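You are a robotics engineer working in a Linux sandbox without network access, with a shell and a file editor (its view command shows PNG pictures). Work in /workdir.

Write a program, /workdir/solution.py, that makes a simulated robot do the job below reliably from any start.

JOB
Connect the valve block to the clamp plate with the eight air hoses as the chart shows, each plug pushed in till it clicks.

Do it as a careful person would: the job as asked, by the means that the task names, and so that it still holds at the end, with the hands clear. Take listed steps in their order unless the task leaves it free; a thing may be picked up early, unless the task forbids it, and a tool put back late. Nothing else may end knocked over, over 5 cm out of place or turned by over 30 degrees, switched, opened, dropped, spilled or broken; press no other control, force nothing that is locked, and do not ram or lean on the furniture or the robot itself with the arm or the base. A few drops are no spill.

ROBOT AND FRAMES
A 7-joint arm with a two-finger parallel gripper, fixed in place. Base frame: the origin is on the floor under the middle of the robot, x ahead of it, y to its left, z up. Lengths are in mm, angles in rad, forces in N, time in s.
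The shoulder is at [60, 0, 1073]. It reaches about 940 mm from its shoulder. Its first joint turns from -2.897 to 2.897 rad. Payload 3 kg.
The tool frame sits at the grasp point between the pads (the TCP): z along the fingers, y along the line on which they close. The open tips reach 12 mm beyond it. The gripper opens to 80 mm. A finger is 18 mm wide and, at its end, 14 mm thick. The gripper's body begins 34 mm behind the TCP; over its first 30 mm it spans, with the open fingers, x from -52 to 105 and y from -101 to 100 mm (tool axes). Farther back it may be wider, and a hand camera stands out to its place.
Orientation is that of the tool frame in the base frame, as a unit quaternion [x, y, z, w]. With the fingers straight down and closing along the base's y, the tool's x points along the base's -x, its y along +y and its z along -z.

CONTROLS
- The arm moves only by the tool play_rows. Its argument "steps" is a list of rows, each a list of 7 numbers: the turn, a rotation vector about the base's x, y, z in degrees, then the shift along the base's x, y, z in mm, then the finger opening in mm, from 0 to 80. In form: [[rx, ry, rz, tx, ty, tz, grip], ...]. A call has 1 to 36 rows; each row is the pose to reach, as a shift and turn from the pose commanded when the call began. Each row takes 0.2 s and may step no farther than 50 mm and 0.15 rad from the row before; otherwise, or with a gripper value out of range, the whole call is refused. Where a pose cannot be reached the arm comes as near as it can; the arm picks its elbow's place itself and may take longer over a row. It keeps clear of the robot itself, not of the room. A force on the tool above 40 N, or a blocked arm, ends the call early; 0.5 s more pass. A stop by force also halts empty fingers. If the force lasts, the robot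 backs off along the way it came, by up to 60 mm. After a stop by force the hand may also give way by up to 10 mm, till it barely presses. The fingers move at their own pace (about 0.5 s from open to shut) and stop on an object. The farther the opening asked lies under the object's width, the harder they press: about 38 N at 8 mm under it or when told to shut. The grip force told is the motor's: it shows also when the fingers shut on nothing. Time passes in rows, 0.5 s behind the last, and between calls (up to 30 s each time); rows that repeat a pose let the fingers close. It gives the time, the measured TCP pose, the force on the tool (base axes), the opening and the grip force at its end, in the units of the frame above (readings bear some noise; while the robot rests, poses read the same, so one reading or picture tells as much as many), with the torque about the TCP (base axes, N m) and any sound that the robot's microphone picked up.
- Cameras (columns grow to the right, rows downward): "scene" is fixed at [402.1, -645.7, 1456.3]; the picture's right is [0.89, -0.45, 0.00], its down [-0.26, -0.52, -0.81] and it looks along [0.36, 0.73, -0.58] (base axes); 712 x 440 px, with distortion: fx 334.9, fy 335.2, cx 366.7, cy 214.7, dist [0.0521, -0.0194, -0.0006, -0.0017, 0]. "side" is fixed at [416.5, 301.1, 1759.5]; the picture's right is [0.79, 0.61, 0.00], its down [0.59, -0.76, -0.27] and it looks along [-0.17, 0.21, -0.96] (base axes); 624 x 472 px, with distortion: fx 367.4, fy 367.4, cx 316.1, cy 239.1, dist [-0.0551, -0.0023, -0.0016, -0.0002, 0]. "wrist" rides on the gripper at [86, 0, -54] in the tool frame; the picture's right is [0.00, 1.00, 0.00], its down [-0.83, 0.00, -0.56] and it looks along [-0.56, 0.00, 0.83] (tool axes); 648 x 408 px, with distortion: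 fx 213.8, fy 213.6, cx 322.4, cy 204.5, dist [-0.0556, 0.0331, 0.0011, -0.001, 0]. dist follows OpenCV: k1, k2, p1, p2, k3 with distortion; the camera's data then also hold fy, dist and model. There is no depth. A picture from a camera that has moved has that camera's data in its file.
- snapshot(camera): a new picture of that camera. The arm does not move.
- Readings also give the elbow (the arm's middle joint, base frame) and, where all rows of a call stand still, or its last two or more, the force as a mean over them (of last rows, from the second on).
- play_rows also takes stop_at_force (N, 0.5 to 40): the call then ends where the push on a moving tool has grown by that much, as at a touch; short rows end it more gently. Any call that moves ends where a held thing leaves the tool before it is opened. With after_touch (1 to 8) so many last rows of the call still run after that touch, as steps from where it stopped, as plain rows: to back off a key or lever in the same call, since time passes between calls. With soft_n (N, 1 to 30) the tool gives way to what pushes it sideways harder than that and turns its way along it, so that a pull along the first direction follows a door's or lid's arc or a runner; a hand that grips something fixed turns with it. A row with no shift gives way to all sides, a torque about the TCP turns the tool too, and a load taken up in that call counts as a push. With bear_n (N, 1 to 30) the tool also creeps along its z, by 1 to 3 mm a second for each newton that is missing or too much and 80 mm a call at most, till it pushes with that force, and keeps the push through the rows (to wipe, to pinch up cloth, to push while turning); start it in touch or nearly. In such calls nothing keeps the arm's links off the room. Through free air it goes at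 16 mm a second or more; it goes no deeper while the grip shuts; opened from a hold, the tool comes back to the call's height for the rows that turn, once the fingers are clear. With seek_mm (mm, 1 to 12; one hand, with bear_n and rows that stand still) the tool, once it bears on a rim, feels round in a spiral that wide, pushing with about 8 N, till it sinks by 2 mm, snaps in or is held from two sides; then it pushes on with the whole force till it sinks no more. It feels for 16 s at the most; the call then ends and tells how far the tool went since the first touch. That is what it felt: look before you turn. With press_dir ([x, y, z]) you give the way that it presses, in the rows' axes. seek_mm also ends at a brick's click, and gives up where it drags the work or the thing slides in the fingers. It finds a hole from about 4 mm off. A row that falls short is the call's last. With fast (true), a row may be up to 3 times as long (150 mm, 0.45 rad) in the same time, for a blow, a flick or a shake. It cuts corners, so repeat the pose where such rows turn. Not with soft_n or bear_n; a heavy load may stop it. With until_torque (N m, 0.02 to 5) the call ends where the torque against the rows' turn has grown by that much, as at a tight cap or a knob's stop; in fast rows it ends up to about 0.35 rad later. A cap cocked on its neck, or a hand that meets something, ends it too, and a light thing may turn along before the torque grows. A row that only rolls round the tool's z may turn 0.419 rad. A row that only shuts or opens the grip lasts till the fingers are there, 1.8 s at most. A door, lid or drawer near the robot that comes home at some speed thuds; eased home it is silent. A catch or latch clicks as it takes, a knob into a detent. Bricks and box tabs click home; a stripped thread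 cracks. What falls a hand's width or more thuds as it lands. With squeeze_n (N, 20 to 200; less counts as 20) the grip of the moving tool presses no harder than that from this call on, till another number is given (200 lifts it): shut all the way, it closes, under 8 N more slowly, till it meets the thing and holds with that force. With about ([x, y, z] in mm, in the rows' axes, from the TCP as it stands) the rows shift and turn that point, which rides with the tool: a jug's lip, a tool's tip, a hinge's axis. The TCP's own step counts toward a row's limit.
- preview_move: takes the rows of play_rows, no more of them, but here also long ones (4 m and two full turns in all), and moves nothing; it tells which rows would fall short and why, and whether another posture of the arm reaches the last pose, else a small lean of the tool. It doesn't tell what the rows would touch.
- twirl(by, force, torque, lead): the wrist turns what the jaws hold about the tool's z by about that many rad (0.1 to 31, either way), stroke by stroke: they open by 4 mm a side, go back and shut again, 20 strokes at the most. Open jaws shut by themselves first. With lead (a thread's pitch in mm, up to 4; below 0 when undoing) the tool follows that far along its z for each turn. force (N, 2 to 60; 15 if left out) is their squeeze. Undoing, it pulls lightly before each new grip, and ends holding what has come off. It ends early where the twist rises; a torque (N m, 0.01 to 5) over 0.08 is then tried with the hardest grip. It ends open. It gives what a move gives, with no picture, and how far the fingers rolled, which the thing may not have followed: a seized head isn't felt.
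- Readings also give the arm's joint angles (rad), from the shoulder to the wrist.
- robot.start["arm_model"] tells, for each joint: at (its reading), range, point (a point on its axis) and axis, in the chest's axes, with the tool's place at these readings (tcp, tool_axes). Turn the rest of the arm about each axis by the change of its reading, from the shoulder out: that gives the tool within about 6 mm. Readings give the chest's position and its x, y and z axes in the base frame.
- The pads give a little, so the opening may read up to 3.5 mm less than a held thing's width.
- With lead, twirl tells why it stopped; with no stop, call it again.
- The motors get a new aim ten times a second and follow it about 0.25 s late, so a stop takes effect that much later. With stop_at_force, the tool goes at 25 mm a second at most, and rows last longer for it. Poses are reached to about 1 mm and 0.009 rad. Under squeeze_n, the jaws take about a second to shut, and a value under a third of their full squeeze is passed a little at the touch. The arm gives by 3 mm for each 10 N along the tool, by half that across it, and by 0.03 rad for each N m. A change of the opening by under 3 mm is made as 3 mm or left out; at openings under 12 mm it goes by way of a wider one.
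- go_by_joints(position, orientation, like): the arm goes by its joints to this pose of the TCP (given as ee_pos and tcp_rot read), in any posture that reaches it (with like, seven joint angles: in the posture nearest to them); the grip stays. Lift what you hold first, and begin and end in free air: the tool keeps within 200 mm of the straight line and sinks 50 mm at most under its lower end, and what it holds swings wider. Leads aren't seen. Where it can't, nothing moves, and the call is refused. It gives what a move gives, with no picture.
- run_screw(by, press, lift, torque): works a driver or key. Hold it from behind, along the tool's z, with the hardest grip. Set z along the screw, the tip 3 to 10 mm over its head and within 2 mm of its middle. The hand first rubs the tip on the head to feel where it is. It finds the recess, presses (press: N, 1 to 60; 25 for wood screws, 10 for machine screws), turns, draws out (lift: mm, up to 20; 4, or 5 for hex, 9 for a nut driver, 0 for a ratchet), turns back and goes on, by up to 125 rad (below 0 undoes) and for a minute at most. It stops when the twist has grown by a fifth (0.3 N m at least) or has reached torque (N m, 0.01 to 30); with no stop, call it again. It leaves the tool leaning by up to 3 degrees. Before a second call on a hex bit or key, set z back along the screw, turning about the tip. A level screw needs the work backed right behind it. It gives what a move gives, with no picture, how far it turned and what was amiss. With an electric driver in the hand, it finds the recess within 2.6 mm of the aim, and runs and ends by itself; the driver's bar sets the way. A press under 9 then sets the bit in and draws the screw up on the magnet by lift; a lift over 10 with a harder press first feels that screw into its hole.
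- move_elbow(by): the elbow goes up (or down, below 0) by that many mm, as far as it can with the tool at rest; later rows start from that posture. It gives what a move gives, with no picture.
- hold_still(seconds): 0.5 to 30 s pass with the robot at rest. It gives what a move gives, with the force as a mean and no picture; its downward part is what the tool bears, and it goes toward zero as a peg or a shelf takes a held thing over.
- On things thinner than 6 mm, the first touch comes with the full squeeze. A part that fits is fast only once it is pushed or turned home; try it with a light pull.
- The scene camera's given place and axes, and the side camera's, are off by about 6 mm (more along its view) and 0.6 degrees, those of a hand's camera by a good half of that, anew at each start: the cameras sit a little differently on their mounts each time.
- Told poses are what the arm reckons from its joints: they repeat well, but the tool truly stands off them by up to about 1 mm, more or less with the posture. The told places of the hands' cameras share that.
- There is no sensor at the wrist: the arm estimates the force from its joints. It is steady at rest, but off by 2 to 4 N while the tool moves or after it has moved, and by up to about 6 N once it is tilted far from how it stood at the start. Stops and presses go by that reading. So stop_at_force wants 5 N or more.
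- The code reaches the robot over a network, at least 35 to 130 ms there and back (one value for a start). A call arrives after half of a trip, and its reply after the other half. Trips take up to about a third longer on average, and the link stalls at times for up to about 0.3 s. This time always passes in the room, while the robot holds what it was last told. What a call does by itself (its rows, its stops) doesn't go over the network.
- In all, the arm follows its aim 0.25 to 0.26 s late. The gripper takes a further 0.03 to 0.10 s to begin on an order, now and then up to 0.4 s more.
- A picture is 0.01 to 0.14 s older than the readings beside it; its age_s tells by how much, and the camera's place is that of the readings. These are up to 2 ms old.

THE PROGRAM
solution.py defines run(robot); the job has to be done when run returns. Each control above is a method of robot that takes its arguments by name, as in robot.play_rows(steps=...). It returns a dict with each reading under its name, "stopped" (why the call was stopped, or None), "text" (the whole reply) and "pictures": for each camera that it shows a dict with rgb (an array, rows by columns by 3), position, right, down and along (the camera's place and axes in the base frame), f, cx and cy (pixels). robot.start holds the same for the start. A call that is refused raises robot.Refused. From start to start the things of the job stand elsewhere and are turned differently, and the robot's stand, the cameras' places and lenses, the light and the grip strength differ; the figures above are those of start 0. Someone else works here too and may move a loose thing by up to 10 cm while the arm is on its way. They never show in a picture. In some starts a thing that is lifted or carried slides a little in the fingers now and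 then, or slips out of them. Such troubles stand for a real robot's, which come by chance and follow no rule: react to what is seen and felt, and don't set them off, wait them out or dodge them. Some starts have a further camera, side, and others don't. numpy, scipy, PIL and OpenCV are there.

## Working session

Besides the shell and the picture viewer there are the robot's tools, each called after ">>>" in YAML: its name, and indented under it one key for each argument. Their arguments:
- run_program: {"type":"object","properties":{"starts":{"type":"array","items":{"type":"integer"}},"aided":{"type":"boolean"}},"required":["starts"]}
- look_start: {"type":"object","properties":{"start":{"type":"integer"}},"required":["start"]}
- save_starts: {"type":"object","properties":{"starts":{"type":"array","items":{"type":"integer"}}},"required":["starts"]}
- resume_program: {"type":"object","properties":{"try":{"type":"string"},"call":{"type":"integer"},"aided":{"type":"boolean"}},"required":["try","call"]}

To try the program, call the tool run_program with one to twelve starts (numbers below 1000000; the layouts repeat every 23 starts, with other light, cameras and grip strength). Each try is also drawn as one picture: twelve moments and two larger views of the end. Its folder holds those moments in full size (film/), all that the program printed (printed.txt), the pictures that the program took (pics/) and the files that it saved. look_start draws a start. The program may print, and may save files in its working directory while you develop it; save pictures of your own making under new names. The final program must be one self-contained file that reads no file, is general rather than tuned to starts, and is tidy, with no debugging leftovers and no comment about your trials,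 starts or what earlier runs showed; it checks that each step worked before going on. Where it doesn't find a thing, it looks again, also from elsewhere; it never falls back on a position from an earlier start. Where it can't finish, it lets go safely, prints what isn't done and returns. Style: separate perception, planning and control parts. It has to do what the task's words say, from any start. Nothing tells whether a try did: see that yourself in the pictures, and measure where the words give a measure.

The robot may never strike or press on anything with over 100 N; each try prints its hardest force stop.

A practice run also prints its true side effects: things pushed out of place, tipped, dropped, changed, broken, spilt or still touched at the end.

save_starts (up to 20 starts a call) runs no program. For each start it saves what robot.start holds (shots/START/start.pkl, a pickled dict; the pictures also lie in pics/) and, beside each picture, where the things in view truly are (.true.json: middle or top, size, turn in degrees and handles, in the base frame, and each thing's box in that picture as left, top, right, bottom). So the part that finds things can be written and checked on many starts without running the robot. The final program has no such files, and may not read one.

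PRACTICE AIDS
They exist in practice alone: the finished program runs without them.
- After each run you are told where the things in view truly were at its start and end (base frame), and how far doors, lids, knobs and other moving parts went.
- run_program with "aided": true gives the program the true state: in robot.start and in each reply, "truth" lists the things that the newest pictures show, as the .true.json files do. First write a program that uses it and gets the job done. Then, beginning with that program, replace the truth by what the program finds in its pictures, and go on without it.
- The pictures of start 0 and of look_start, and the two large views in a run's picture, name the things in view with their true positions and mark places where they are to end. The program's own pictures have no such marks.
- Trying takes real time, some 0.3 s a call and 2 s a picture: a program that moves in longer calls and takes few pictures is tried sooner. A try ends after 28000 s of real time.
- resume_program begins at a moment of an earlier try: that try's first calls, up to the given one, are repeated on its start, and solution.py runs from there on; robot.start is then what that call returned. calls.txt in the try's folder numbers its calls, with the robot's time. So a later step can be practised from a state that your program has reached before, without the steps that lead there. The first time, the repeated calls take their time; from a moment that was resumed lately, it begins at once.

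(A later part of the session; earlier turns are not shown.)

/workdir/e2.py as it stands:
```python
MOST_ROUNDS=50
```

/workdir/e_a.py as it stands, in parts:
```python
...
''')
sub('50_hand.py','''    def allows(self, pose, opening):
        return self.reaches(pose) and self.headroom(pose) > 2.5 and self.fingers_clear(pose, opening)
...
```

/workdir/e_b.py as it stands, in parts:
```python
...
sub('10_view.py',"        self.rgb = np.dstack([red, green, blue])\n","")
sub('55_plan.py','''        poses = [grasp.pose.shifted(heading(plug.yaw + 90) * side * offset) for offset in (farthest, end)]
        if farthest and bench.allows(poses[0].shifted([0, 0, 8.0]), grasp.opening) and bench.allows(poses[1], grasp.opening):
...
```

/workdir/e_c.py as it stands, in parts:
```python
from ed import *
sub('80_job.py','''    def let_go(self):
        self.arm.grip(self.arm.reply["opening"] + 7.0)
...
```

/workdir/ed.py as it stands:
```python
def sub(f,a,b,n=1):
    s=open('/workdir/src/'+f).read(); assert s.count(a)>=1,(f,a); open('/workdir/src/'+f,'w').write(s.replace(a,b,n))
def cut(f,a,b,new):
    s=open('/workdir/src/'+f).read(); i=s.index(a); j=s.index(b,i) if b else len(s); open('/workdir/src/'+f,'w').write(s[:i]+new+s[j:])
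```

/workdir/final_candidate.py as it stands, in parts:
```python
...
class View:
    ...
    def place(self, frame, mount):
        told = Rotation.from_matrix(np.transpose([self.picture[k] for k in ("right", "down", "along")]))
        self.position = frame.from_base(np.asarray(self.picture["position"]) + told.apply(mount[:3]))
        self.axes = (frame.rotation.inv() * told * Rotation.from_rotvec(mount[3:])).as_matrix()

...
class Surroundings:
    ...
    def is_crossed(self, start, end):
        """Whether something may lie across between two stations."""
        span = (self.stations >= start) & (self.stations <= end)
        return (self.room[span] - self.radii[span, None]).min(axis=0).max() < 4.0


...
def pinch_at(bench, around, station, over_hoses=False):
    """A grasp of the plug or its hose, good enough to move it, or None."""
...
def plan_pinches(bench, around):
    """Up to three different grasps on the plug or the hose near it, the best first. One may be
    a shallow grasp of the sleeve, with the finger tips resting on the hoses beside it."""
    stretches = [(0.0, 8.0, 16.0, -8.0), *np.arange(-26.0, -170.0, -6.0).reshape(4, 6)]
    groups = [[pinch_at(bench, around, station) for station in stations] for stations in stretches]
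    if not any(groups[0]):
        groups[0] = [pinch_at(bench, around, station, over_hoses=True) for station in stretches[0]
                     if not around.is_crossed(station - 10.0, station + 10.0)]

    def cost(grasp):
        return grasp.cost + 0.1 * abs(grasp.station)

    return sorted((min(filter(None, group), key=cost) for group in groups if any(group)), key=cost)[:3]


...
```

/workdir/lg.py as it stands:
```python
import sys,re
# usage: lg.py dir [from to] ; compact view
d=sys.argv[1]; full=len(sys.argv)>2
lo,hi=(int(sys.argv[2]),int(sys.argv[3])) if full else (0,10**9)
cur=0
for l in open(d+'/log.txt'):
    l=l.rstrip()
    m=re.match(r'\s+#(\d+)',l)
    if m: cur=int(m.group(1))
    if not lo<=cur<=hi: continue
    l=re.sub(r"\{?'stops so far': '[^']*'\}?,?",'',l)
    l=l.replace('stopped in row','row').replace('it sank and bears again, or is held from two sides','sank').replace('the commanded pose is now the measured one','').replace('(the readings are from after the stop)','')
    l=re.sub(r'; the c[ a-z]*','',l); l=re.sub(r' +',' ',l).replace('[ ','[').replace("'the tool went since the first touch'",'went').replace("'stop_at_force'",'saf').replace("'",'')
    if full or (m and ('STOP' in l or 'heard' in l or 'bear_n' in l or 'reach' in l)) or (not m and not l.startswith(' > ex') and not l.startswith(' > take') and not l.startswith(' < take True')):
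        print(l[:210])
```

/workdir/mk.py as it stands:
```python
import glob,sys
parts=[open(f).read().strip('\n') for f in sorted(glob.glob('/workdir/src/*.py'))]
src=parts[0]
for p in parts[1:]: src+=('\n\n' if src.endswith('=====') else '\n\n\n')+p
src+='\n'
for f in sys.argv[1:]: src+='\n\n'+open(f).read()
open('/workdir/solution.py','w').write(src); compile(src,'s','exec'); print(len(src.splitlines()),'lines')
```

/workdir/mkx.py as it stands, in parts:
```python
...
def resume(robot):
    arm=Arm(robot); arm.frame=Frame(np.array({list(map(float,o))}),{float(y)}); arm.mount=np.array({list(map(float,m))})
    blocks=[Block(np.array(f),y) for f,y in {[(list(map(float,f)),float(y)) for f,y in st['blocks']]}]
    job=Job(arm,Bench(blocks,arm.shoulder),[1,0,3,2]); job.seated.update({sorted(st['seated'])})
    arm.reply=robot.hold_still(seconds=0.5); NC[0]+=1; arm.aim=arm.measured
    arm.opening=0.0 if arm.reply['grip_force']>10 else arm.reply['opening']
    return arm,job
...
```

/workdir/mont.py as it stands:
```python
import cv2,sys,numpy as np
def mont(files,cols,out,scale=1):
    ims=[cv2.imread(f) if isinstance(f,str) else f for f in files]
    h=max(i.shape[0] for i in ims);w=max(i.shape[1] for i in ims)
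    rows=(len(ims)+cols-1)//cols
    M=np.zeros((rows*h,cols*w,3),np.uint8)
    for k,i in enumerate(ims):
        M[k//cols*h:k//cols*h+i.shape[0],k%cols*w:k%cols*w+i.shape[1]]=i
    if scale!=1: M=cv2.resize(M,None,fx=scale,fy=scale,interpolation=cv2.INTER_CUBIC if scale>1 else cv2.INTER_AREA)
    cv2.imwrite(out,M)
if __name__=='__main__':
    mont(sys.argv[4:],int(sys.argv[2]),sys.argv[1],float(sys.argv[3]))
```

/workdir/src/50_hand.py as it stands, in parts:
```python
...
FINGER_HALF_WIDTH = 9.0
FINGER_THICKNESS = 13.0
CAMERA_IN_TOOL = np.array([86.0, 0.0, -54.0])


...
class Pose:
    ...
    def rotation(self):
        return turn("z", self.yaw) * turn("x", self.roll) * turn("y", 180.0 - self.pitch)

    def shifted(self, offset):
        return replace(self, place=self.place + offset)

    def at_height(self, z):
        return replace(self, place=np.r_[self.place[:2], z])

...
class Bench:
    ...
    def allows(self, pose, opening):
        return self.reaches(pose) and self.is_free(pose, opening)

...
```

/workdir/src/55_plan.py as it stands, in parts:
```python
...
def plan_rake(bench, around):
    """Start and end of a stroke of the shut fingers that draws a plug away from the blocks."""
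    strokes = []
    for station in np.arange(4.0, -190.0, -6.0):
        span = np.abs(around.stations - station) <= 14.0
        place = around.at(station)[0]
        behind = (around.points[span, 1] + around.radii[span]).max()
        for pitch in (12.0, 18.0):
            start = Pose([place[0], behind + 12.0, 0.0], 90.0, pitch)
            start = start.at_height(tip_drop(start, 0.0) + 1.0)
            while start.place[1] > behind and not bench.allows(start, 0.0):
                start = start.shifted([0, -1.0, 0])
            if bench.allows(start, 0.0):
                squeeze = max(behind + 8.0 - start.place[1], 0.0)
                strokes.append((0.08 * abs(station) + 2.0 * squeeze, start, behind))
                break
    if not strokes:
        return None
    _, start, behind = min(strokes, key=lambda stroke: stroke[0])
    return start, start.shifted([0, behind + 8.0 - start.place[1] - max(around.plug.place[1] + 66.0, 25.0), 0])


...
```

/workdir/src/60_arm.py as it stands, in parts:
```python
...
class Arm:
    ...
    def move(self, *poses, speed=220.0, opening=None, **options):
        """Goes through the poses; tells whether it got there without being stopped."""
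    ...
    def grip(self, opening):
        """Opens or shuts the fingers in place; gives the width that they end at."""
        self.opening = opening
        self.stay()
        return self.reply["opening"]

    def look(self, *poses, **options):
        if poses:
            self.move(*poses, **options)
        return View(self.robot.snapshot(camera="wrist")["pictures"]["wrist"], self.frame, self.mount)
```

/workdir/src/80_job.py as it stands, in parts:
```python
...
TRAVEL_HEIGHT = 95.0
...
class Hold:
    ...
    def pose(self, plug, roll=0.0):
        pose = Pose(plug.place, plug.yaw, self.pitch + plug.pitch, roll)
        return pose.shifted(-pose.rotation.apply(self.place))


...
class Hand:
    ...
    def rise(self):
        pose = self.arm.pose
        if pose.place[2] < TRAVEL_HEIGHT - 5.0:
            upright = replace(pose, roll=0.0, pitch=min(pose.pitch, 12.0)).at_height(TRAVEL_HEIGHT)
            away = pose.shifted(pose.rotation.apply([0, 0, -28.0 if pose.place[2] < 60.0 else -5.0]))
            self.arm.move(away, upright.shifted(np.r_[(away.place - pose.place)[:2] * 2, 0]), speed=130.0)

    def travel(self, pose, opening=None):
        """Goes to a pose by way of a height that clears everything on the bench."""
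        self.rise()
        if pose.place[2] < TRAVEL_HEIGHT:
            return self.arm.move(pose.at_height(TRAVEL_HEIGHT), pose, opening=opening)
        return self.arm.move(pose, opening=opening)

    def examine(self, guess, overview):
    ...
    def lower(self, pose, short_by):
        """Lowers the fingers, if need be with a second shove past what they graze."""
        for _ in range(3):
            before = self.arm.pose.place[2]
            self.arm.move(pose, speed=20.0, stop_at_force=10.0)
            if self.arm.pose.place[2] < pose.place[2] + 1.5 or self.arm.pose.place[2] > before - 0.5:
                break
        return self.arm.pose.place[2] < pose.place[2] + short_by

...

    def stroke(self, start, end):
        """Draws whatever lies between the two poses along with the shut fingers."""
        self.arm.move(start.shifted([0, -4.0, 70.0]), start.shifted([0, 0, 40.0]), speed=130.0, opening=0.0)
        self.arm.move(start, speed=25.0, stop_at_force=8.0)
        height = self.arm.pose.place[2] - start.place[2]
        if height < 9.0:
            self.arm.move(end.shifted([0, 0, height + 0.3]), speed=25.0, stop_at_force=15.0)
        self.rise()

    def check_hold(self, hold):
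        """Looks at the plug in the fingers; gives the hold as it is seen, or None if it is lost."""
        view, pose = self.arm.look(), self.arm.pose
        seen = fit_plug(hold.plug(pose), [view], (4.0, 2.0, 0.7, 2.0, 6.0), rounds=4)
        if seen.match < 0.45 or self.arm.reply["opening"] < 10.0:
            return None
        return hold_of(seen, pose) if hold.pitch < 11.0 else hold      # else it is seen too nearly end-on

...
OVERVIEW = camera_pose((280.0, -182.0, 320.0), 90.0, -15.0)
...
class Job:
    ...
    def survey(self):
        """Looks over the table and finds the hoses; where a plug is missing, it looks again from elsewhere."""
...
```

View /workdir/v/m.png

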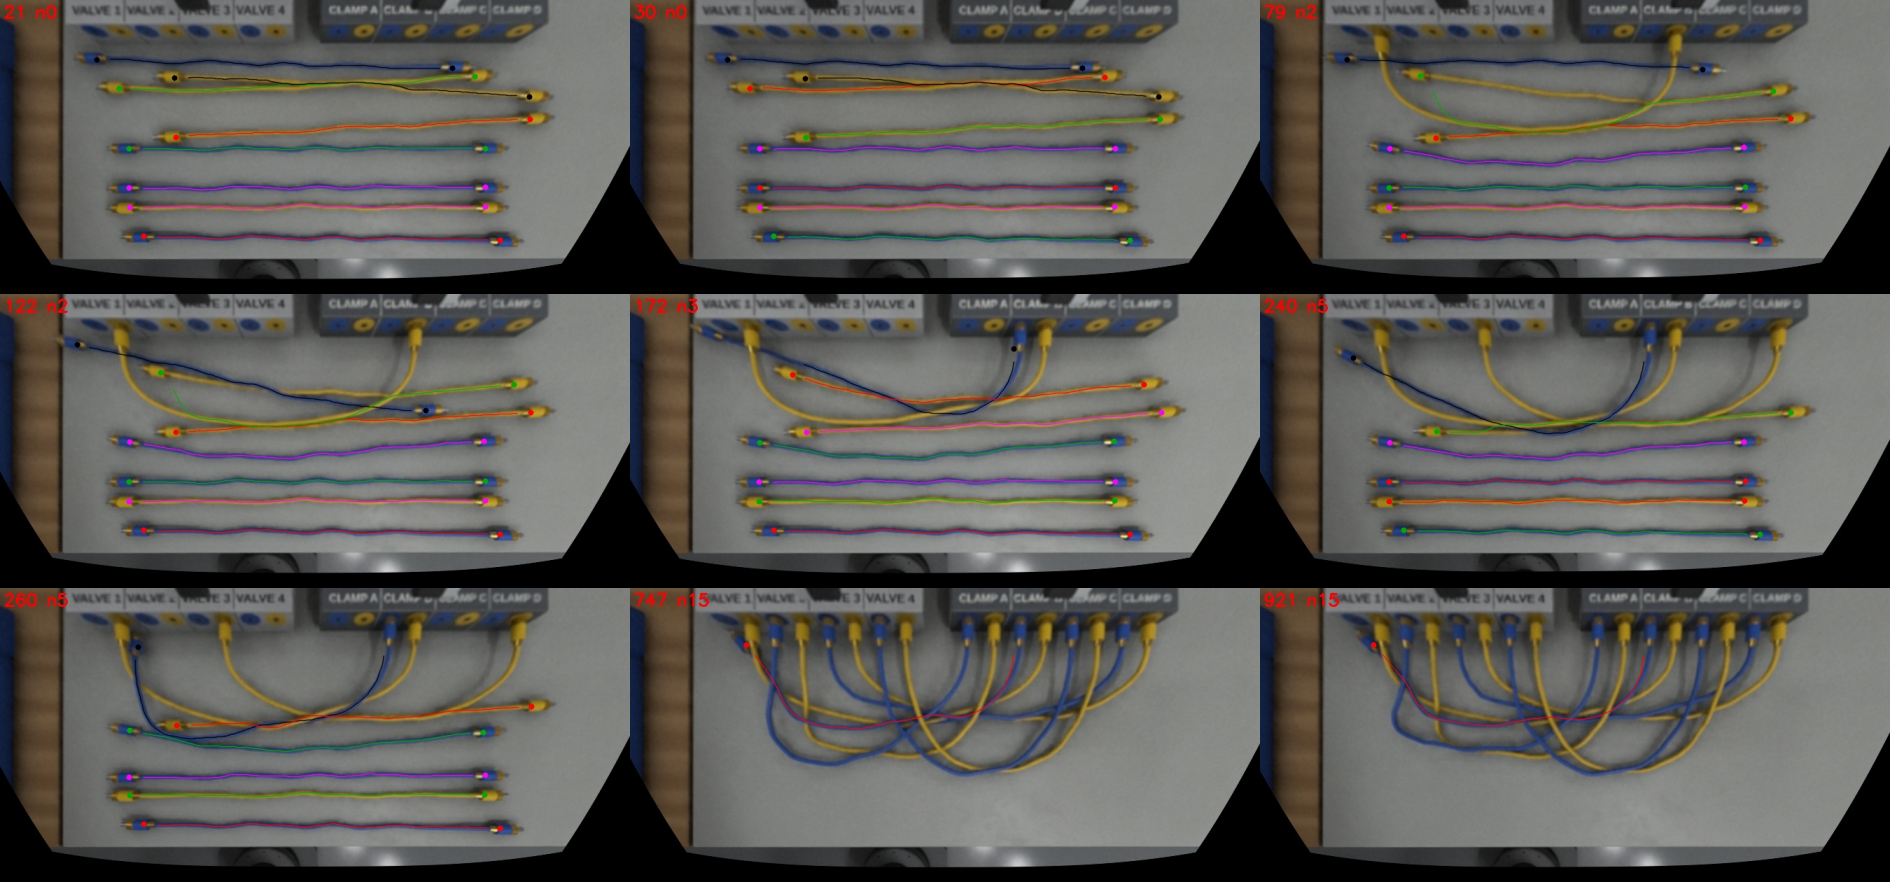

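View /workdir/v/m2.png

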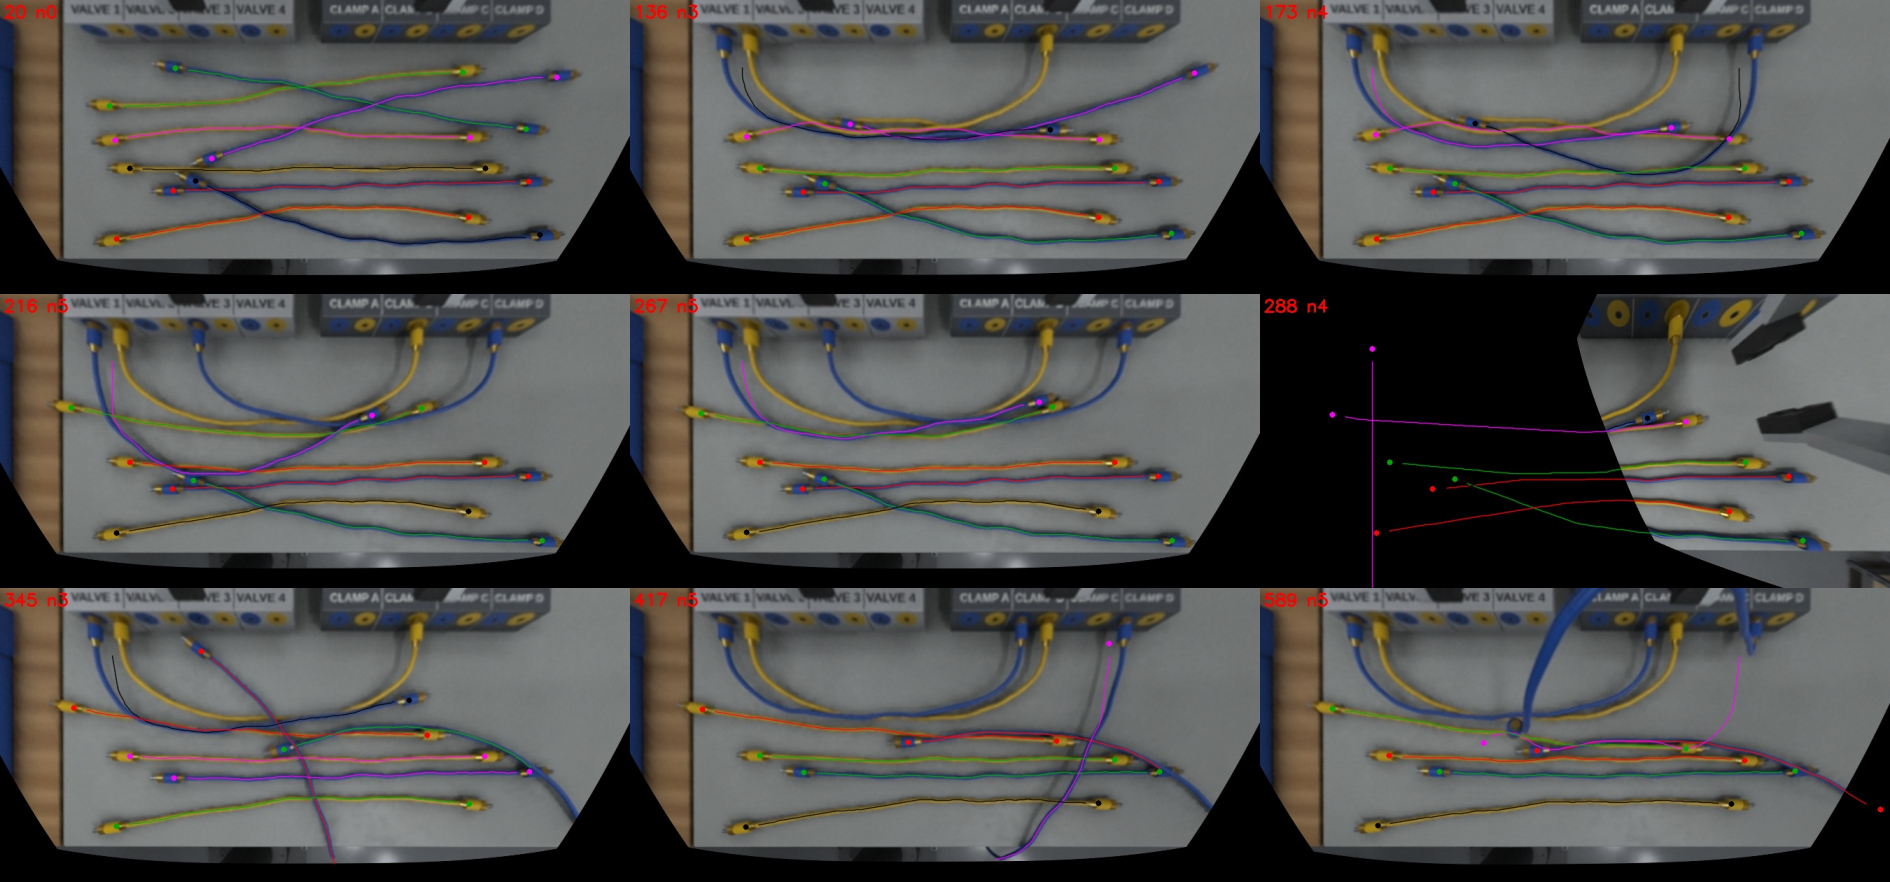

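```bash
cd /workdir && f(){ python3 lg.py $@ | cut -c1-210 | sed 's/STOP row [0-9]*: the force on the tool changed.*/STOP/' | grep -v 'pic [0-9]*$\|Hose\[\|examine \[<. [^>]*>, _\]X'; }; f runs/024_start225 22 29; f runs/024_start225 80 87;  f runs/024_start225 126 130; echo; f runs/024_start212 268 288
```

```text
 #22 38s n14 ([-66.6 -24.5 95.3] y178.9 p-14.8 r-0.0) F [2. -0. -1.] o 49.9 0.0
 #24 39s n4 ([-23.5 -25.6 75.9] y179.0 p0.1 r-0.2) F [-0. -1. 1.] o 49.9 0.0
 < examine [<b [-22.9 -25.5 7.5] y179 p0.0 m0.97>, _]
 gaps [30. 37.5] [30. 37.5] crossed False
 > stroke [([9. -12.3 14.6] y90.0 p12.0 r0.0), ([9. -53.8 14.6] y90.0 p12.0 r0.0)]
 #26 44s n16 ([8.9 -12.4 55.3] y90.0 p12.2 r0.0) F [-0. 0. 0.] o 0.0 28.6
 #27 45s n8 ([9.1 -12.7 53.2] y90.0 p12.2 r0.0) F [1. 1. 1.] o 0.0 27.9 {saf: 8.0} STOP
 #28 46s n4 ([8.5 -24.2 94.5] y90.0 p12.2 r0.0) F [0. 1. -1.] o 0.0 28.2
 < stroke None
 #29 48s n9 ([279.8 -113.1 245.9] y90.0 p-14.8 r0.2) F [1. -1. 0.] o 79.7 0.2
 #80 171s n14 ([-79.7 -24.6 94.9] y178.7 p-15.3 r0.0) F [1. -1. 0.] o 49.8 0.1
 #82 173s n4 ([-37. -25.3 75.5] y178.9 p-0.1 r0.2) F [0. 1. -0.] o 49.8 0.1
 < examine [<b [-36.5 -25.3 7.5] y179 p0.0 m0.96>, _]
 gaps [37.5 37.5] [37.5 37.5] crossed False
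 > stroke [([-40.5 -5.4 14.6] y90.0 p12.0 r0.0), ([-40.5 -50.1 14.6] y90.0 p12.0 r0.0)]
 #84 177s n16 ([-40.6 -5.7 54.3] y90.1 p12.0 r0.2) F [0. 0. 1.] o 0.0 28.0
 #85 179s n8 ([-41.7 -5.6 29.8] y90.1 p12.1 r0.1) F [-1. 1. 2.] o 0.0 28.5 {saf: 8.0} STOP
 #86 181s n5 ([-40.8 -17.2 94.5] y90.1 p12.1 r0.1) F [-1. 1. 0.] o 0.0 27.5
 < stroke None
 #87 183s n10 ([281.5 -112.8 244.9] y90.0 p-15.1 r0.3) F [0. -0. 0.] o 79.5 0.0
 < examine [<b [-51. -13.2 7.5] y168 p0.0 m0.96>, _]
 gaps [37.5 37.5] [37.5 37.5] crossed False
 > stroke [([-37.4 2.3 14.6] y90.0 p12.0 r0.0), ([-37.4 -50.5 14.6] y90.0 p12.0 r0.0)]
 #127 276s n15 ([-37.1 2.2 54.4] y90.2 p11.8 r-0.0) F [-0. 0. 0.] o 0.0 28.3
 #128 277s n8 ([-38. 2.3 38.1] y90.2 p11.9 r-0.1) F [-2. -1. 0.] o 0.0 0.0 {saf: 8.0} STOP row 5: the force on the tool passed its limit at 40 N 
 #129 279s n5 ([-37.3 -8.9 95.2] y90.2 p11.8 r-0.0) F [1. -1. 0.] o 0.0 0.1 
 < stroke None
 #130 281s n10 ([281.1 -113. 246.1] y89.9 p-15.0 r0.2) F [1. -0. 0.] o 79.8 0.1 

 #268 537s n12 ([484.3 -88.4 95. ] y17.8 p-15.1 r-0.2) F [1. -1. -1.] o 49.6 0.1
 #270 539s n4 ([442.5 -103.4 75.1] y17.9 p-0.1 r-0.1) F [2. -1. 1.] o 49.6 0.1
 < examine [<y [443. -102.7 7.5] y17 p0.0 m0.87>, _]
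 gaps [2.5 2.5] [2.5 37.5] crossed True
 > stroke [([440.3 -87.3 25.4] y17.1 p0.0 r21.0), ([446.8 -108.3 25.4] y17.1 p0.0 r21.0)]
 #272 541s n7 ([440.8 -87.9 64.9] y17.1 p-0.1 r21.1) F [0. -1. 1.] o 0.0 28.4
 #273 544s n8 ([441.4 -88. 28.5] y17.1 p-0.1 r21.0) F [3. 0. 0.] o 0.0 28.8 {saf: 8.0} STOP
 #274 546s n5 ([446.8 -108.4 29.8] y17.1 p0.1 r21.0) F [4. 1. 3.] o 0.0 28.4 {saf: 15.0}
 #275 547s n6 ([451.9 -122.1 93.1] y17.6 p0.5 r0.5) F [9. 17. -11.] o 0.0 28.2
 < stroke None
 #276 548s n12 ([446.5 -115.2 97.6] y20.9 p0.4 r0.8) F [4. -1. -2.] o 35.7 0.1 STOP row 2: the force on the tool passed its limit at 45 N {heard: pop, 
NOTE joints -0.3 -0.45 > -0.724 -0.037
NOTE close x34 0.0 m0.00
NOTE close x136 0.0 m0.00
NOTE close x-0 0.0 m0.00
NOTE close x524 3.9 m-0.09
seat close x422 0.2 m0.71
 #279 553s n11 ([50.6 -26. 114.8] y90.1 p3.8 r0.1) F [2. 1. -1.] o 79.9 0.0 
seat close x-0 -0.2 m0.90
seat close x34 -0.8 m0.77
 #281 554s n5 ([187.4 -26.1 114.8] y90.0 p3.8 r0.2) F [1. 1. -2.] o 79.9 0.1 
seat close x136 0.5 m0.89
 #283 557s n9 ([507.2 -26.7 115. ] y90.0 p3.7 r0.2) F [3. 0. -1.] o 79.9 0.1 
NOTE close x524 -6.0 m-0.05
 #285 562s n12 ([69.9 -110.4 187.1] y90.1 p-14.3 r0.0) F [2. -2. -0.] o 79.9 0.1 
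 #287 568s n11 ([490.3 -110.2 186.9] y90.0 p-14.3 r0.0) F [3. -0. -1.] o 79.9 0.1 
SURVEY call 288 pic 76 wall 917 seated [(0, 0), (0, 1), (0, 4), (1, 3)]
TASK [<y [447.8 -122.1 7.5] y10 p0.0 m0.88>, [1, 7]]
 > examine [<y [447.8 -122.1 7.5] y10 p0.0 m0.88>, _]
```

```bash
cd /workdir && grep -h '#276 \|#128 ' runs/024_start212/log.txt runs/024_start225/log.txt | cut -c1-500; grep -n '^27[4-7]\|^ *27[4-7]' runs/024_start212/calls.txt | cut -c1-300; cat pv.py; python3 lg.py runs/024_start212 269 272 | grep pic; grep -B6 -A3 'limit at' runs/024_start222/log.txt | cut -c1-200
```

```text
    #128 260s n3 ([  0.3 -25.4  39.6] y90.1 p-0.3 r0.2) F [  2. -16.   2.] o 13.6 37.1   
    #276 548s n12 ([ 446.5 -115.2   97.6] y20.9 p0.4 r0.8) F [ 4. -1. -2.] o 35.7 0.1  STOP stopped in row 2: the force on the tool passed its limit at 45 N (the readings are from after the stop); the c {'heard': 'pop', 'stops so far': '1, the hardest at 45 N'}
    #128 277s n8 ([-38.    2.3  38.1] y90.2 p11.9 r-0.1) F [-2. -1.  0.] o 0.0 0.0 {'stop_at_force': 8.0} STOP stopped in row 5: the force on the tool passed its limit at 40 N (the readings are from after the stop); the c {'stops so far': '1, the hardest at 40 N'}
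    #276 pic 70
274:274 545.5 s play_rows
275:275 547.2 s play_rows
276:276 548.1 s play_rows
277:277 549.6 s go_by_joints
# pv.py dir cols scale [crop x0 y0 x1 y1] -- pics
import sys,glob,os,cv2
from mont import mont
d='runs/'+sys.argv[1]; F=sorted(glob.glob(f'{d}/pics/*wrist.png'),key=lambda f:int(os.path.basename(f).split('_')[0]))
a=sys.argv[4:]; c=(0,0,999,999)
if a[0]=='crop': c=tuple(map(int,a[1:5])); a=a[5:]
mont([cv2.imread(F[int(k)])[c[1]:c[3],c[0]:c[2]] for k in a],int(sys.argv[2]),'v/m.png',float(sys.argv[3]))
 #269 pic 69
 #271 pic 70
    #23 38s n4 ([ 61.6 -30.4  75.7] y176.9 p-0.1 r-0.2) F [ 0.  1. -1.] o 50.0 0.1   
    #24 pic 12
  < examine [<y [ 61.4 -30.5   7.5] y177 p0.0 m0.94>, _] 
  gaps [37.5 37.5] [37.5 37.5] crossed False
  > stroke [([ 63.4 -12.3  14.6] y90.0 p12.0 r0.0), ([ 63.4 -49.8  14.6] y90.0 p12.0 r0.0)]
    #25 42s n16 ([ 63.5 -12.3  55. ] y89.7 p12.1 r-0.0) F [0. 0. 1.] o 0.0 25.3   
    #26 44s n8 ([ 64.1 -12.9  39.6] y89.7 p12.1 r-0.0) F [ 1.  1. -1.] o 0.0 0.4 {'stop_at_force': 8.0} STOP stopped in row 5: the force on the tool passed its limit at 40 N (the readings are from aft
    #27 45s n5 ([ 64.1 -24.7  94.1] y89.8 p12.2 r0.0) F [ 1. -0. -0.] o 0.0 0.0   {'stops so far': '1, the hardest at 40 N'}
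  < stroke None 
    #28 47s n8 ([ 280.4 -113.1  244.7] y90.1 p-15.0 r0.1) F [-0.  1. -0.] o 79.9 0.0   {'stops so far': '1, the hardest at 40 N'}
```

```bash
cd /workdir && cat mkx.py; cat > e_d.py <<'E'
from ed import *
sub('80_job.py','''        self.arm.move(start.shifted([0, -4.0, 70.0]), start.shifted([0, 0, 40.0]), speed=130.0, opening=0.0)
        self.arm.move(start, speed=25.0, stop_at_force=8.0)
''','''        upward, low = -start.rotation.apply([0, 0, 1]), start.shifted([0, 0, 9.0])
        upward = np.array([0, 0, 1.0]) if start.roll else upward
        self.arm.move(low.shifted(upward * 62.0), low.shifted(upward * 32.0), speed=130.0, opening=0.0)
        self.arm.move(low, start, speed=25.0, stop_at_force=8.0)
''')
sub('80_job.py','''        self.rise()
        if pose.place[2] < TRAVEL_HEIGHT:
            return self.arm.move(pose.at_height(TRAVEL_HEIGHT), pose, opening=opening)
        return self.arm.move(pose, opening=opening)
''','''        for _ in range(3):
            self.rise()
            if self.arm.move(pose.at_height(max(pose.place[2], TRAVEL_HEIGHT)), pose, opening=opening):
                return
''')
sub('55_plan.py','''            while start.place[1] > behind and not bench.allows(start, 0.0):
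                start = start.shifted([0, -1.0, 0])
            if bench.allows(start, 0.0):
''','''            while start.place[1] > behind and not bench.allows(start, FINGER_FLARE):
                start = start.shifted([0, -1.0, 0])
            if bench.allows(start, FINGER_FLARE):
''')
sub('50_hand.py','''FINGER_THICKNESS = 13.0
''','''FINGER_THICKNESS = 13.0
FINGER_FLARE = 12.0        # the two fingers together are this much thicker higher up
''')
E
python3 e_d.py; grep -n 'hand.travel\|self.travel' src/*.py
```

```text
# mkx.py rundir call exp.py : build a resumable experiment (frame, mount and blocks baked in)
import glob,sys,pickle,re,numpy as np
d,call=sys.argv[1],int(sys.argv[2])
o,y,m=pickle.load(open(d+'/cal.pkl','rb'))
S=sorted(int(re.findall(r'state_(\d+)',f)[0]) for f in glob.glob(d+'/state_*.pkl'))
k=max([s for s in S if s<=call] or S[:1]); st=pickle.load(open(f'{d}/state_{k}.pkl','rb'))
src=''.join(open(f).read() for f in sorted(glob.glob('/workdir/src/*.py')))+'\n\n'+open('exp_log.py').read()
src+=f'''
NC[0]={call}
def resume(robot):
    arm=Arm(robot); arm.frame=Frame(np.array({list(map(float,o))}),{float(y)}); arm.mount=np.array({list(map(float,m))})
    blocks=[Block(np.array(f),y) for f,y in {[(list(map(float,f)),float(y)) for f,y in st['blocks']]}]
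    job=Job(arm,Bench(blocks,arm.shoulder),[1,0,3,2]); job.seated.update({sorted(st['seated'])})
    arm.reply=robot.hold_still(seconds=0.5); NC[0]+=1; arm.aim=arm.measured
    arm.opening=0.0 if arm.reply['grip_force']>10 else arm.reply['opening']
    return arm,job
'''
for f in sys.argv[3:]: src+='\n\n'+open(f).read()
open('/workdir/solution.py','w').write(src); compile(src,'s','exec'); print('state',k,sorted(st['seated']))
src/80_job.py:63:        self.travel(self.bench.view_from_above(guess), opening=50.0)
src/80_job.py:162:        self.travel(grasp.pose.at_height(TRAVEL_HEIGHT), opening=grasp.opening)
src/80_job.py:283:            self.hand.travel(self.bench.view_of_port((block, 4 * half + 1.5)), opening=80.0)
src/80_job.py:304:        self.hand.travel(OVERVIEW, opening=80.0)
src/80_job.py:312:                self.hand.travel(pose)
src/80_job.py:419:    job.hand.travel(OVERVIEW, opening=80.0)
```

```bash
cd /workdir && cat > x1.py <<'E'
def run(robot):
    arm,job=resume(robot); h=job.hand
    p=arm.pose
    arm.look()
    arm.grip(12.0); arm.look()
    h.rise(); arm.look()
    h.travel(OVERVIEW,80.0); arm.look()
E
python3 mkx.py runs/024_start212 274 x1.py
```

```text
state 267 [(0, 0), (0, 1), (0, 4), (1, 3), (1, 6)]
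```

>>> resume_program:
  try: "024_start212"
  call: 274

```text
start 212: the program ran to its end; ended at 554 s after 9 calls; force stops 1, the hardest at 42 N; side effects: none; picture: runs/025_start212/film.png
truly, at the start (base frame, mm): blue air hose middle [326.0, -311.0, 746.0]; blue hose plug middle [396.0, -65.0, 748.0], turned 166.0 degrees; blue hose plug middle [318.0, -568.0, 747.0], turned 5.0 degrees; yellow air hose middle [343.0, -208.0, 744.0]; yellow hose plug middle [310.0, 49.0, 747.0], turned 173.0 degrees; yellow hose plug middle [341.0, -467.0, 747.0], turned 145.0 degrees; blue air hose middle [387.0, -292.0, 744.0]; blue hose plug middle [380.0, -32.0, 747.0], turned 79.0 degrees; blue hose plug middle [393.0, -552.0, 747.0], turned 144.0 degrees; yellow air hose middle [411.0, -230.0, 744.0]; yellow hose plug middle [412.0, 30.0, 747.0], turned 164.0 degrees; yellow hose plug middle [412.0, -490.0, 747.0], turned 163.0 degrees; blue air hose middle [498.0, -337.0, 747.0]; blue hose plug middle [425.0, -88.0, 747.0], turned -161.0 degrees; blue hose plug middle [543.0, -591.0, 747.0], turned 4.0 degrees; yellow air hose middle [463.0, -208.0, 744.0]
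truly, at the end (base frame, mm): blue air hose middle [326.0, -314.0, 746.0]; blue hose plug middle [389.0, -63.0, 748.0], turned 166.0 degrees; blue hose plug middle [300.0, -571.0, 748.0], turned -2.0 degrees; yellow air hose middle [343.0, -208.0, 744.0]; yellow hose plug middle [310.0, 49.0, 747.0], turned 163.0 degrees; yellow hose plug middle [341.0, -467.0, 747.0], turned 153.0 degrees; blue air hose middle [381.0, -292.0, 744.0]; blue hose plug middle [374.0, -32.0, 748.0], turned 21.0 degrees; blue hose plug middle [376.0, -551.0, 748.0], turned 86.0 degrees; yellow air hose middle [405.0, -230.0, 744.0]; yellow hose plug middle [412.0, 30.0, 748.0], turned 70.0 degrees; yellow hose plug middle [413.0, -489.0, 748.0], turned 144.0 degrees; blue air hose middle [441.0, -273.0, 752.0]; blue hose plug middle [579.0, -88.0, 770.0], turned 92.0 degrees; blue hose plug middle [401.0, -523.0, 748.0], turned 1.0 degrees; yellow air hose middle [457.0, -146.0, 746.0]
```

```bash
cd /workdir && cut -c1-170 runs/025_start212/log.txt; ls runs/025_start212/pics | tail -5; python3 pv.py 025_start212 2 1.2 -4 -3 -2 -1
```

```text
    #276 pic 1
    #277 548s n2 ([ 446.7 -108.2   30.9] y17.3 p0.2 r21.1) F [3. 1. 4.] o 11.6 0.0   
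    #278 pic 2
    #279 550s n7 ([ 451.7 -120.9   91.2] y18.1 p0.3 r0.6) F [  7.  20. -12.] o 9.9 0.0   
    #280 pic 3
    #281 551s n13 ([ 446.1 -115.3   97. ] y21.0 p0.4 r1.5) F [ 3. -0.  0.] o 44.2 0.1  STOP stopped in row 2: the force on the tool passed its limit at 42 N (the readings
    #282 554s n13 ([ 279.4 -113.4  244.5] y90.2 p-15.2 r-0.3) F [ 2. -0. -0.] o 79.9 0.1   {'stops so far': '1, the hardest at 42 N'}
    #283 pic 4
319_wrist.png
322_wrist.json
322_wrist.png
325_wrist.json
325_wrist.png
```

View /workdir/v/m.png

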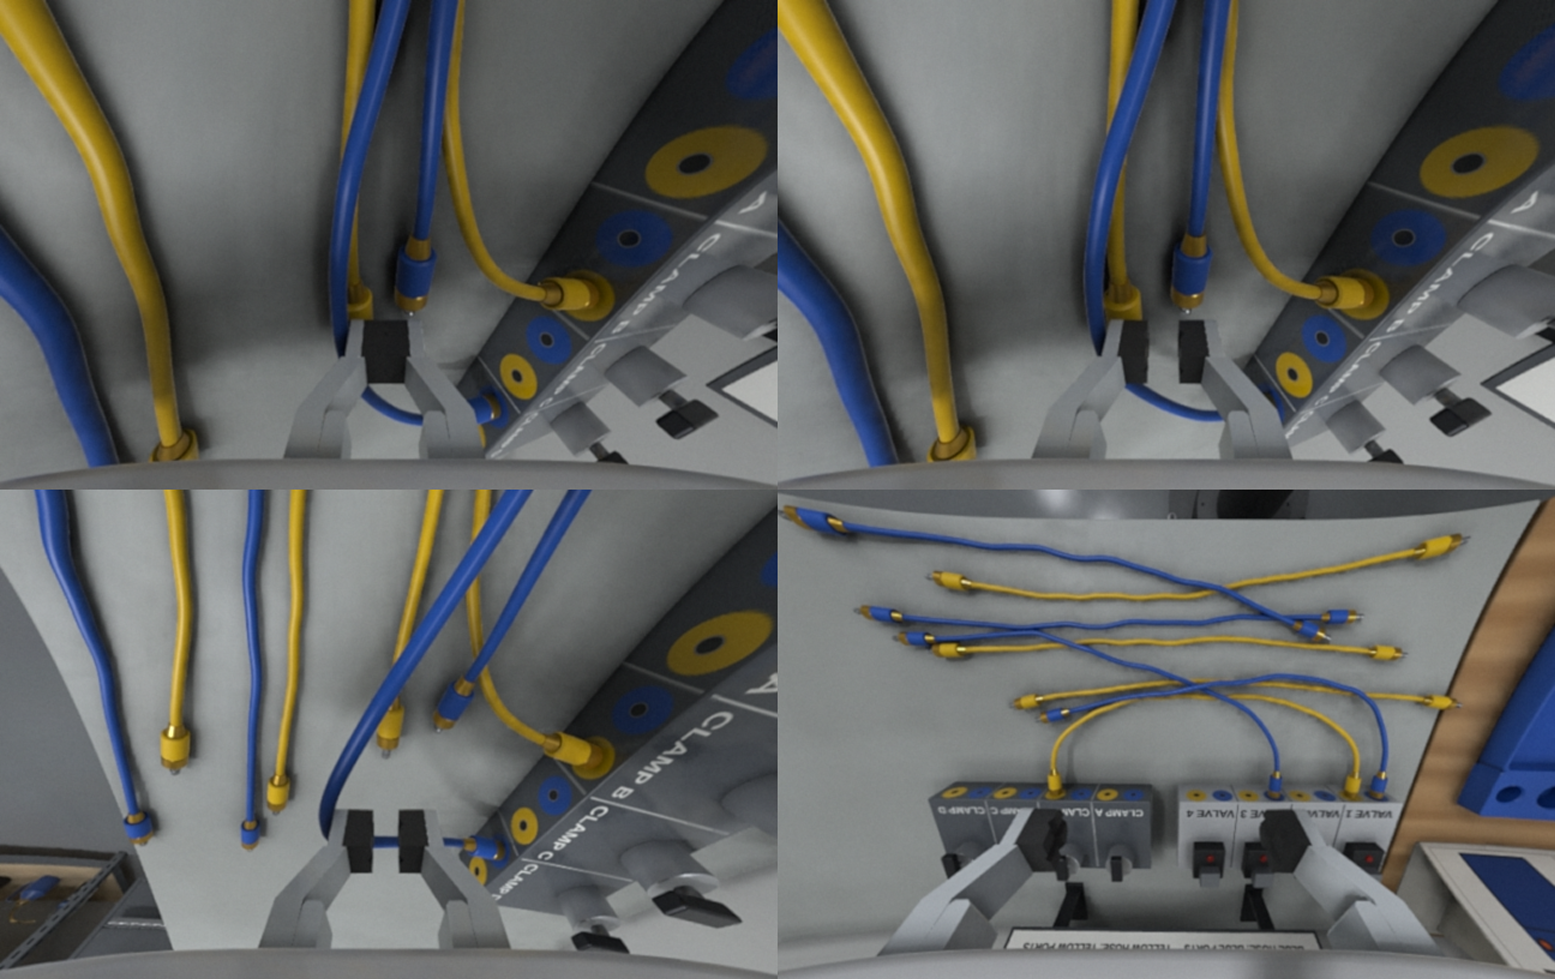

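```bash
cd /workdir && cat > e_e.py <<'E'
from ed import *
cut('80_job.py','    def stroke(self','    def check_hold','''    def stroke(self, start, end):
        """Draws whatever lies between the two poses along with the shut fingers, then backs off it."""
        upward = np.array([0.0, 0.0, 1.0]) if start.roll else -start.rotation.apply([0, 0, 1])
        low = start.shifted([0, 0, 9.0])
        self.arm.move(low.shifted(upward * 62.0), low.shifted(upward * 32.0), speed=130.0, opening=0.0)
        self.arm.move(low, start, speed=25.0, stop_at_force=8.0)
        down = self.arm.pose.place
        if down[2] < low.place[2]:
            self.arm.move(end.at_height(down[2] + 0.3), speed=25.0, stop_at_force=15.0)
            back = self.arm.pose.shifted(0.5 * (down - self.arm.pose.place) + [0, 0, 3.0])
            self.arm.move(back, back.shifted([0, 0, 40.0]), speed=80.0)
        self.rise()

''')
E
python3 e_e.py; cat > x1.py <<'E'
def run(robot):
    arm,job=resume(robot); h=job.hand
    down=np.array([441.4,-88.,28.5])
    back = arm.pose.shifted(0.5 * (down - arm.pose.place) + [0, 0, 3.0])
    arm.move(back, back.shifted([0, 0, 40.0]), speed=80.0)
    h.rise()
    h.travel(OVERVIEW,80.0); job.survey()
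E
python3 mkx.py runs/024_start212 274 x1.py
```

```text
state 267 [(0, 0), (0, 1), (0, 4), (1, 3), (1, 6)]
```

>>> resume_program:
  try: "024_start212"
  call: 274

```text
start 212: the program ran to its end; ended at 567 s after 10 calls; force stops 0; side effects: none; picture: runs/026_start212/film.png
truly, at the start (base frame, mm): blue air hose middle [326.0, -311.0, 746.0]; blue hose plug middle [396.0, -65.0, 748.0], turned 166.0 degrees; blue hose plug middle [318.0, -568.0, 747.0], turned 5.0 degrees; yellow air hose middle [343.0, -208.0, 744.0]; yellow hose plug middle [310.0, 49.0, 747.0], turned 173.0 degrees; yellow hose plug middle [341.0, -467.0, 747.0], turned 145.0 degrees; blue air hose middle [387.0, -292.0, 744.0]; blue hose plug middle [380.0, -32.0, 747.0], turned 79.0 degrees; blue hose plug middle [393.0, -552.0, 747.0], turned 144.0 degrees; yellow air hose middle [411.0, -230.0, 744.0]; yellow hose plug middle [412.0, 30.0, 747.0], turned 164.0 degrees; yellow hose plug middle [412.0, -490.0, 747.0], turned 163.0 degrees; blue air hose middle [498.0, -337.0, 747.0]; blue hose plug middle [425.0, -88.0, 747.0], turned -161.0 degrees; blue hose plug middle [543.0, -591.0, 747.0], turned 4.0 degrees; yellow air hose middle [463.0, -208.0, 744.0]
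truly, at the end (base frame, mm): blue air hose middle [326.0, -314.0, 746.0]; blue hose plug middle [389.0, -63.0, 748.0], turned 167.0 degrees; blue hose plug middle [300.0, -571.0, 748.0], turned -2.0 degrees; yellow air hose middle [343.0, -208.0, 744.0]; yellow hose plug middle [310.0, 49.0, 747.0], turned 165.0 degrees; yellow hose plug middle [341.0, -467.0, 747.0], turned 152.0 degrees; blue air hose middle [384.0, -291.0, 744.0]; blue hose plug middle [374.0, -32.0, 748.0], turned 158.0 degrees; blue hose plug middle [392.0, -551.0, 748.0], turned 11.0 degrees; yellow air hose middle [406.0, -230.0, 744.0]; yellow hose plug middle [412.0, 30.0, 748.0], turned 54.0 degrees; yellow hose plug middle [412.0, -489.0, 748.0], turned 136.0 degrees; blue air hose middle [491.0, -281.0, 758.0]; blue hose plug middle [580.0, -88.0, 770.0], turned 91.0 degrees; blue hose plug middle [580.0, -474.0, 770.0], turned 88.0 degrees; yellow air hose middle [460.0, -146.0, 744.0]
```

```bash
cd /workdir && cut -c1-170 runs/026_start212/log.txt; python3 lg.py runs/024_start212 262 268 | cut -c1-170;  python3 lg.py runs/024_start212 137 143 | cut -c1-170
```

```text
    #276 548s n5 ([443.3 -98.2  70.8] y17.1 p-0.1 r21.0) F [ 2. -1.  1.] o 0.0 29.0   
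    #277 550s n6 ([ 443.7 -101.7   93.8] y16.8 p-0.4 r-0.0) F [ 1. -1. -1.] o 0.0 29.1   
    #278 553s n13 ([ 279.5 -112.8  244.7] y90.0 p-15.2 r-0.3) F [ 3. -1. -1.] o 79.9 0.2   
    #279 554s n3 ([ 279.5 -112.8  244.6] y90.0 p-15.2 r-0.2) F [ 3. -1. -1.] o 79.9 0.1   
    #280 pic 1
    #281 561s n7 ([  69.  -109.1  185.3] y89.8 p-14.3 r0.1) F [ 2. -3. -1.] o 79.9 0.2   
    #282 pic 2
    #283 567s n12 ([ 489.1 -110.2  185.5] y90.0 p-14.3 r0.0) F [ 0. -1. -2.] o 79.9 0.1   
    #284 pic 3
SURVEY call 284 pic 3 wall 36 seated [(0, 0), (0, 1), (0, 4), (1, 3), (1, 6)]
   Hose[<b [422.5 -94.5   7.5] y14 p0.0 m0.93> port (0, 0)  doubt 0.00]
   Hose[<y [ -58.7 -113.8    7.5] y171 p0.0 m0.75> port None stray doubt 0.00]
 #262 522s n5 ([418.8 -97.6 24.5] y14.8 p-0.4 r3.2) F [2. -1. 3.] o 17.0 0.1 {saf: 8.0} STOP row 5: the force on the tool changed by as much as was asked
 #263 523s n3 ([418.3 -96.6 23.9] y14.9 p0.1 r2.9) F [1. -3. 2.] o 17.0 0.0 {saf: 10.0} STOP row 3: the force on the tool changed by as much as was asked
 #264 524s n3 ([418.5 -97. 24.2] y14.9 p0.1 r3.0) F [2. -1. 1.] o 17.0 0.1 {saf: 10.0} STOP row 3: the force on the tool changed by as much as was asked
 #265 526s n5 ([420.1 -101.1 94.6] y14.8 p0.2 r0.1) F [2. 0. -0.] o 17.0 0.1
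 < take False
 < plug_in False
 #266 529s n12 ([280.5 -113.9 245.2] y90.0 p-14.8 r-0.3) F [3. -0. -1.] o 79.6 0.1
 #267 pic 68
SURVEY call 267 pic 68 wall 847 seated [(0, 0), (0, 1), (0, 4), (1, 3), (1, 6)]
 Hose[<b [423.7 -93.5 7.5] y15 p0.0 m0.91> port (0, 0) doubt 0.00]
TASK [<y [442.6 -101.3 7.5] y18 p0.0 m0.56>, [1, 7]]
 > examine [<y [442.6 -101.3 7.5] y18 p0.0 m0.56>, _]
 #268 537s n12 ([484.3 -88.4 95. ] y17.8 p-15.1 r-0.2) F [1. -1. -1.] o 49.6 0.1
 #137 281s n15 ([484.6 -125.6 95.6] y-1.3 p-15.4 r-0.1) F [0. -1. -0.] o 50.0 0.0
 #138 pic 36
 #139 282s n4 ([439.4 -126. 75.6] y-0.7 p-0.5 r0.3) F [2. -1. -1.] o 50.0 0.0
 #140 pic 37
 < examine [<b [439.9 -125.7 7.5] y-1 p0.0 m0.89>, _]
 gaps [2.5 2.5] [37.5 37.5] crossed True
 #141 284s n3 ([439.5 -126.2 94.9] y-0.7 p-0.5 r0.2) F [2. -1. -1.] o 50.0 0.1
 #142 288s n15 ([280.3 -112.9 245.4] y89.9 p-15.2 r0.2) F [0. -1. -2.] o 79.9 0.0
 #143 pic 38
SURVEY call 143 pic 38 wall 461 seated [(0, 0), (0, 1), (1, 3)]
 Hose[<b [440.3 -125.1 7.5] y-1 p0.0 m0.85> port (0, 0) doubt 0.00]
TASK [<b [440.3 -125.1 7.5] y-1 p0.0 m0.85>, [1, 2]]
 > examine [<b [440.3 -125.1 7.5] y-1 p0.0 m0.85>, _]
```

```bash
cd /workdir && cat > e_f.py <<'E'
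from ed import *
sub('55_plan.py','''        groups[0] = [pinch_at(bench, around, station, over_hoses=True) for station in stretches[0]
                     if not around.is_crossed(station - 10.0, station + 10.0)]
''','''        last_resort = not any(map(any, groups))
        groups[0] = [pinch_at(bench, around, station, over_hoses=True) for station in stretches[0]
                     if last_resort or not around.is_crossed(station - 10.0, station + 10.0)]
''')
E
python3 e_f.py && echo 'MOST_ROUNDS=60' > e2.py && python3 mk.py && awk 'length>120' solution.py | wc -l && cp solution.py final_candidate.py && python3 mk.py exp_log.py e2.py; python3 -c "print([(s,s%23) for s in (317,340,363,304,327,314,299,316,309,302,306,319)])"
```

```text
1823 lines
0
1931 lines
[(317, 18), (340, 18), (363, 18), (304, 5), (327, 5), (314, 15), (299, 0), (316, 17), (309, 10), (302, 3), (306, 7), (319, 20)]
```

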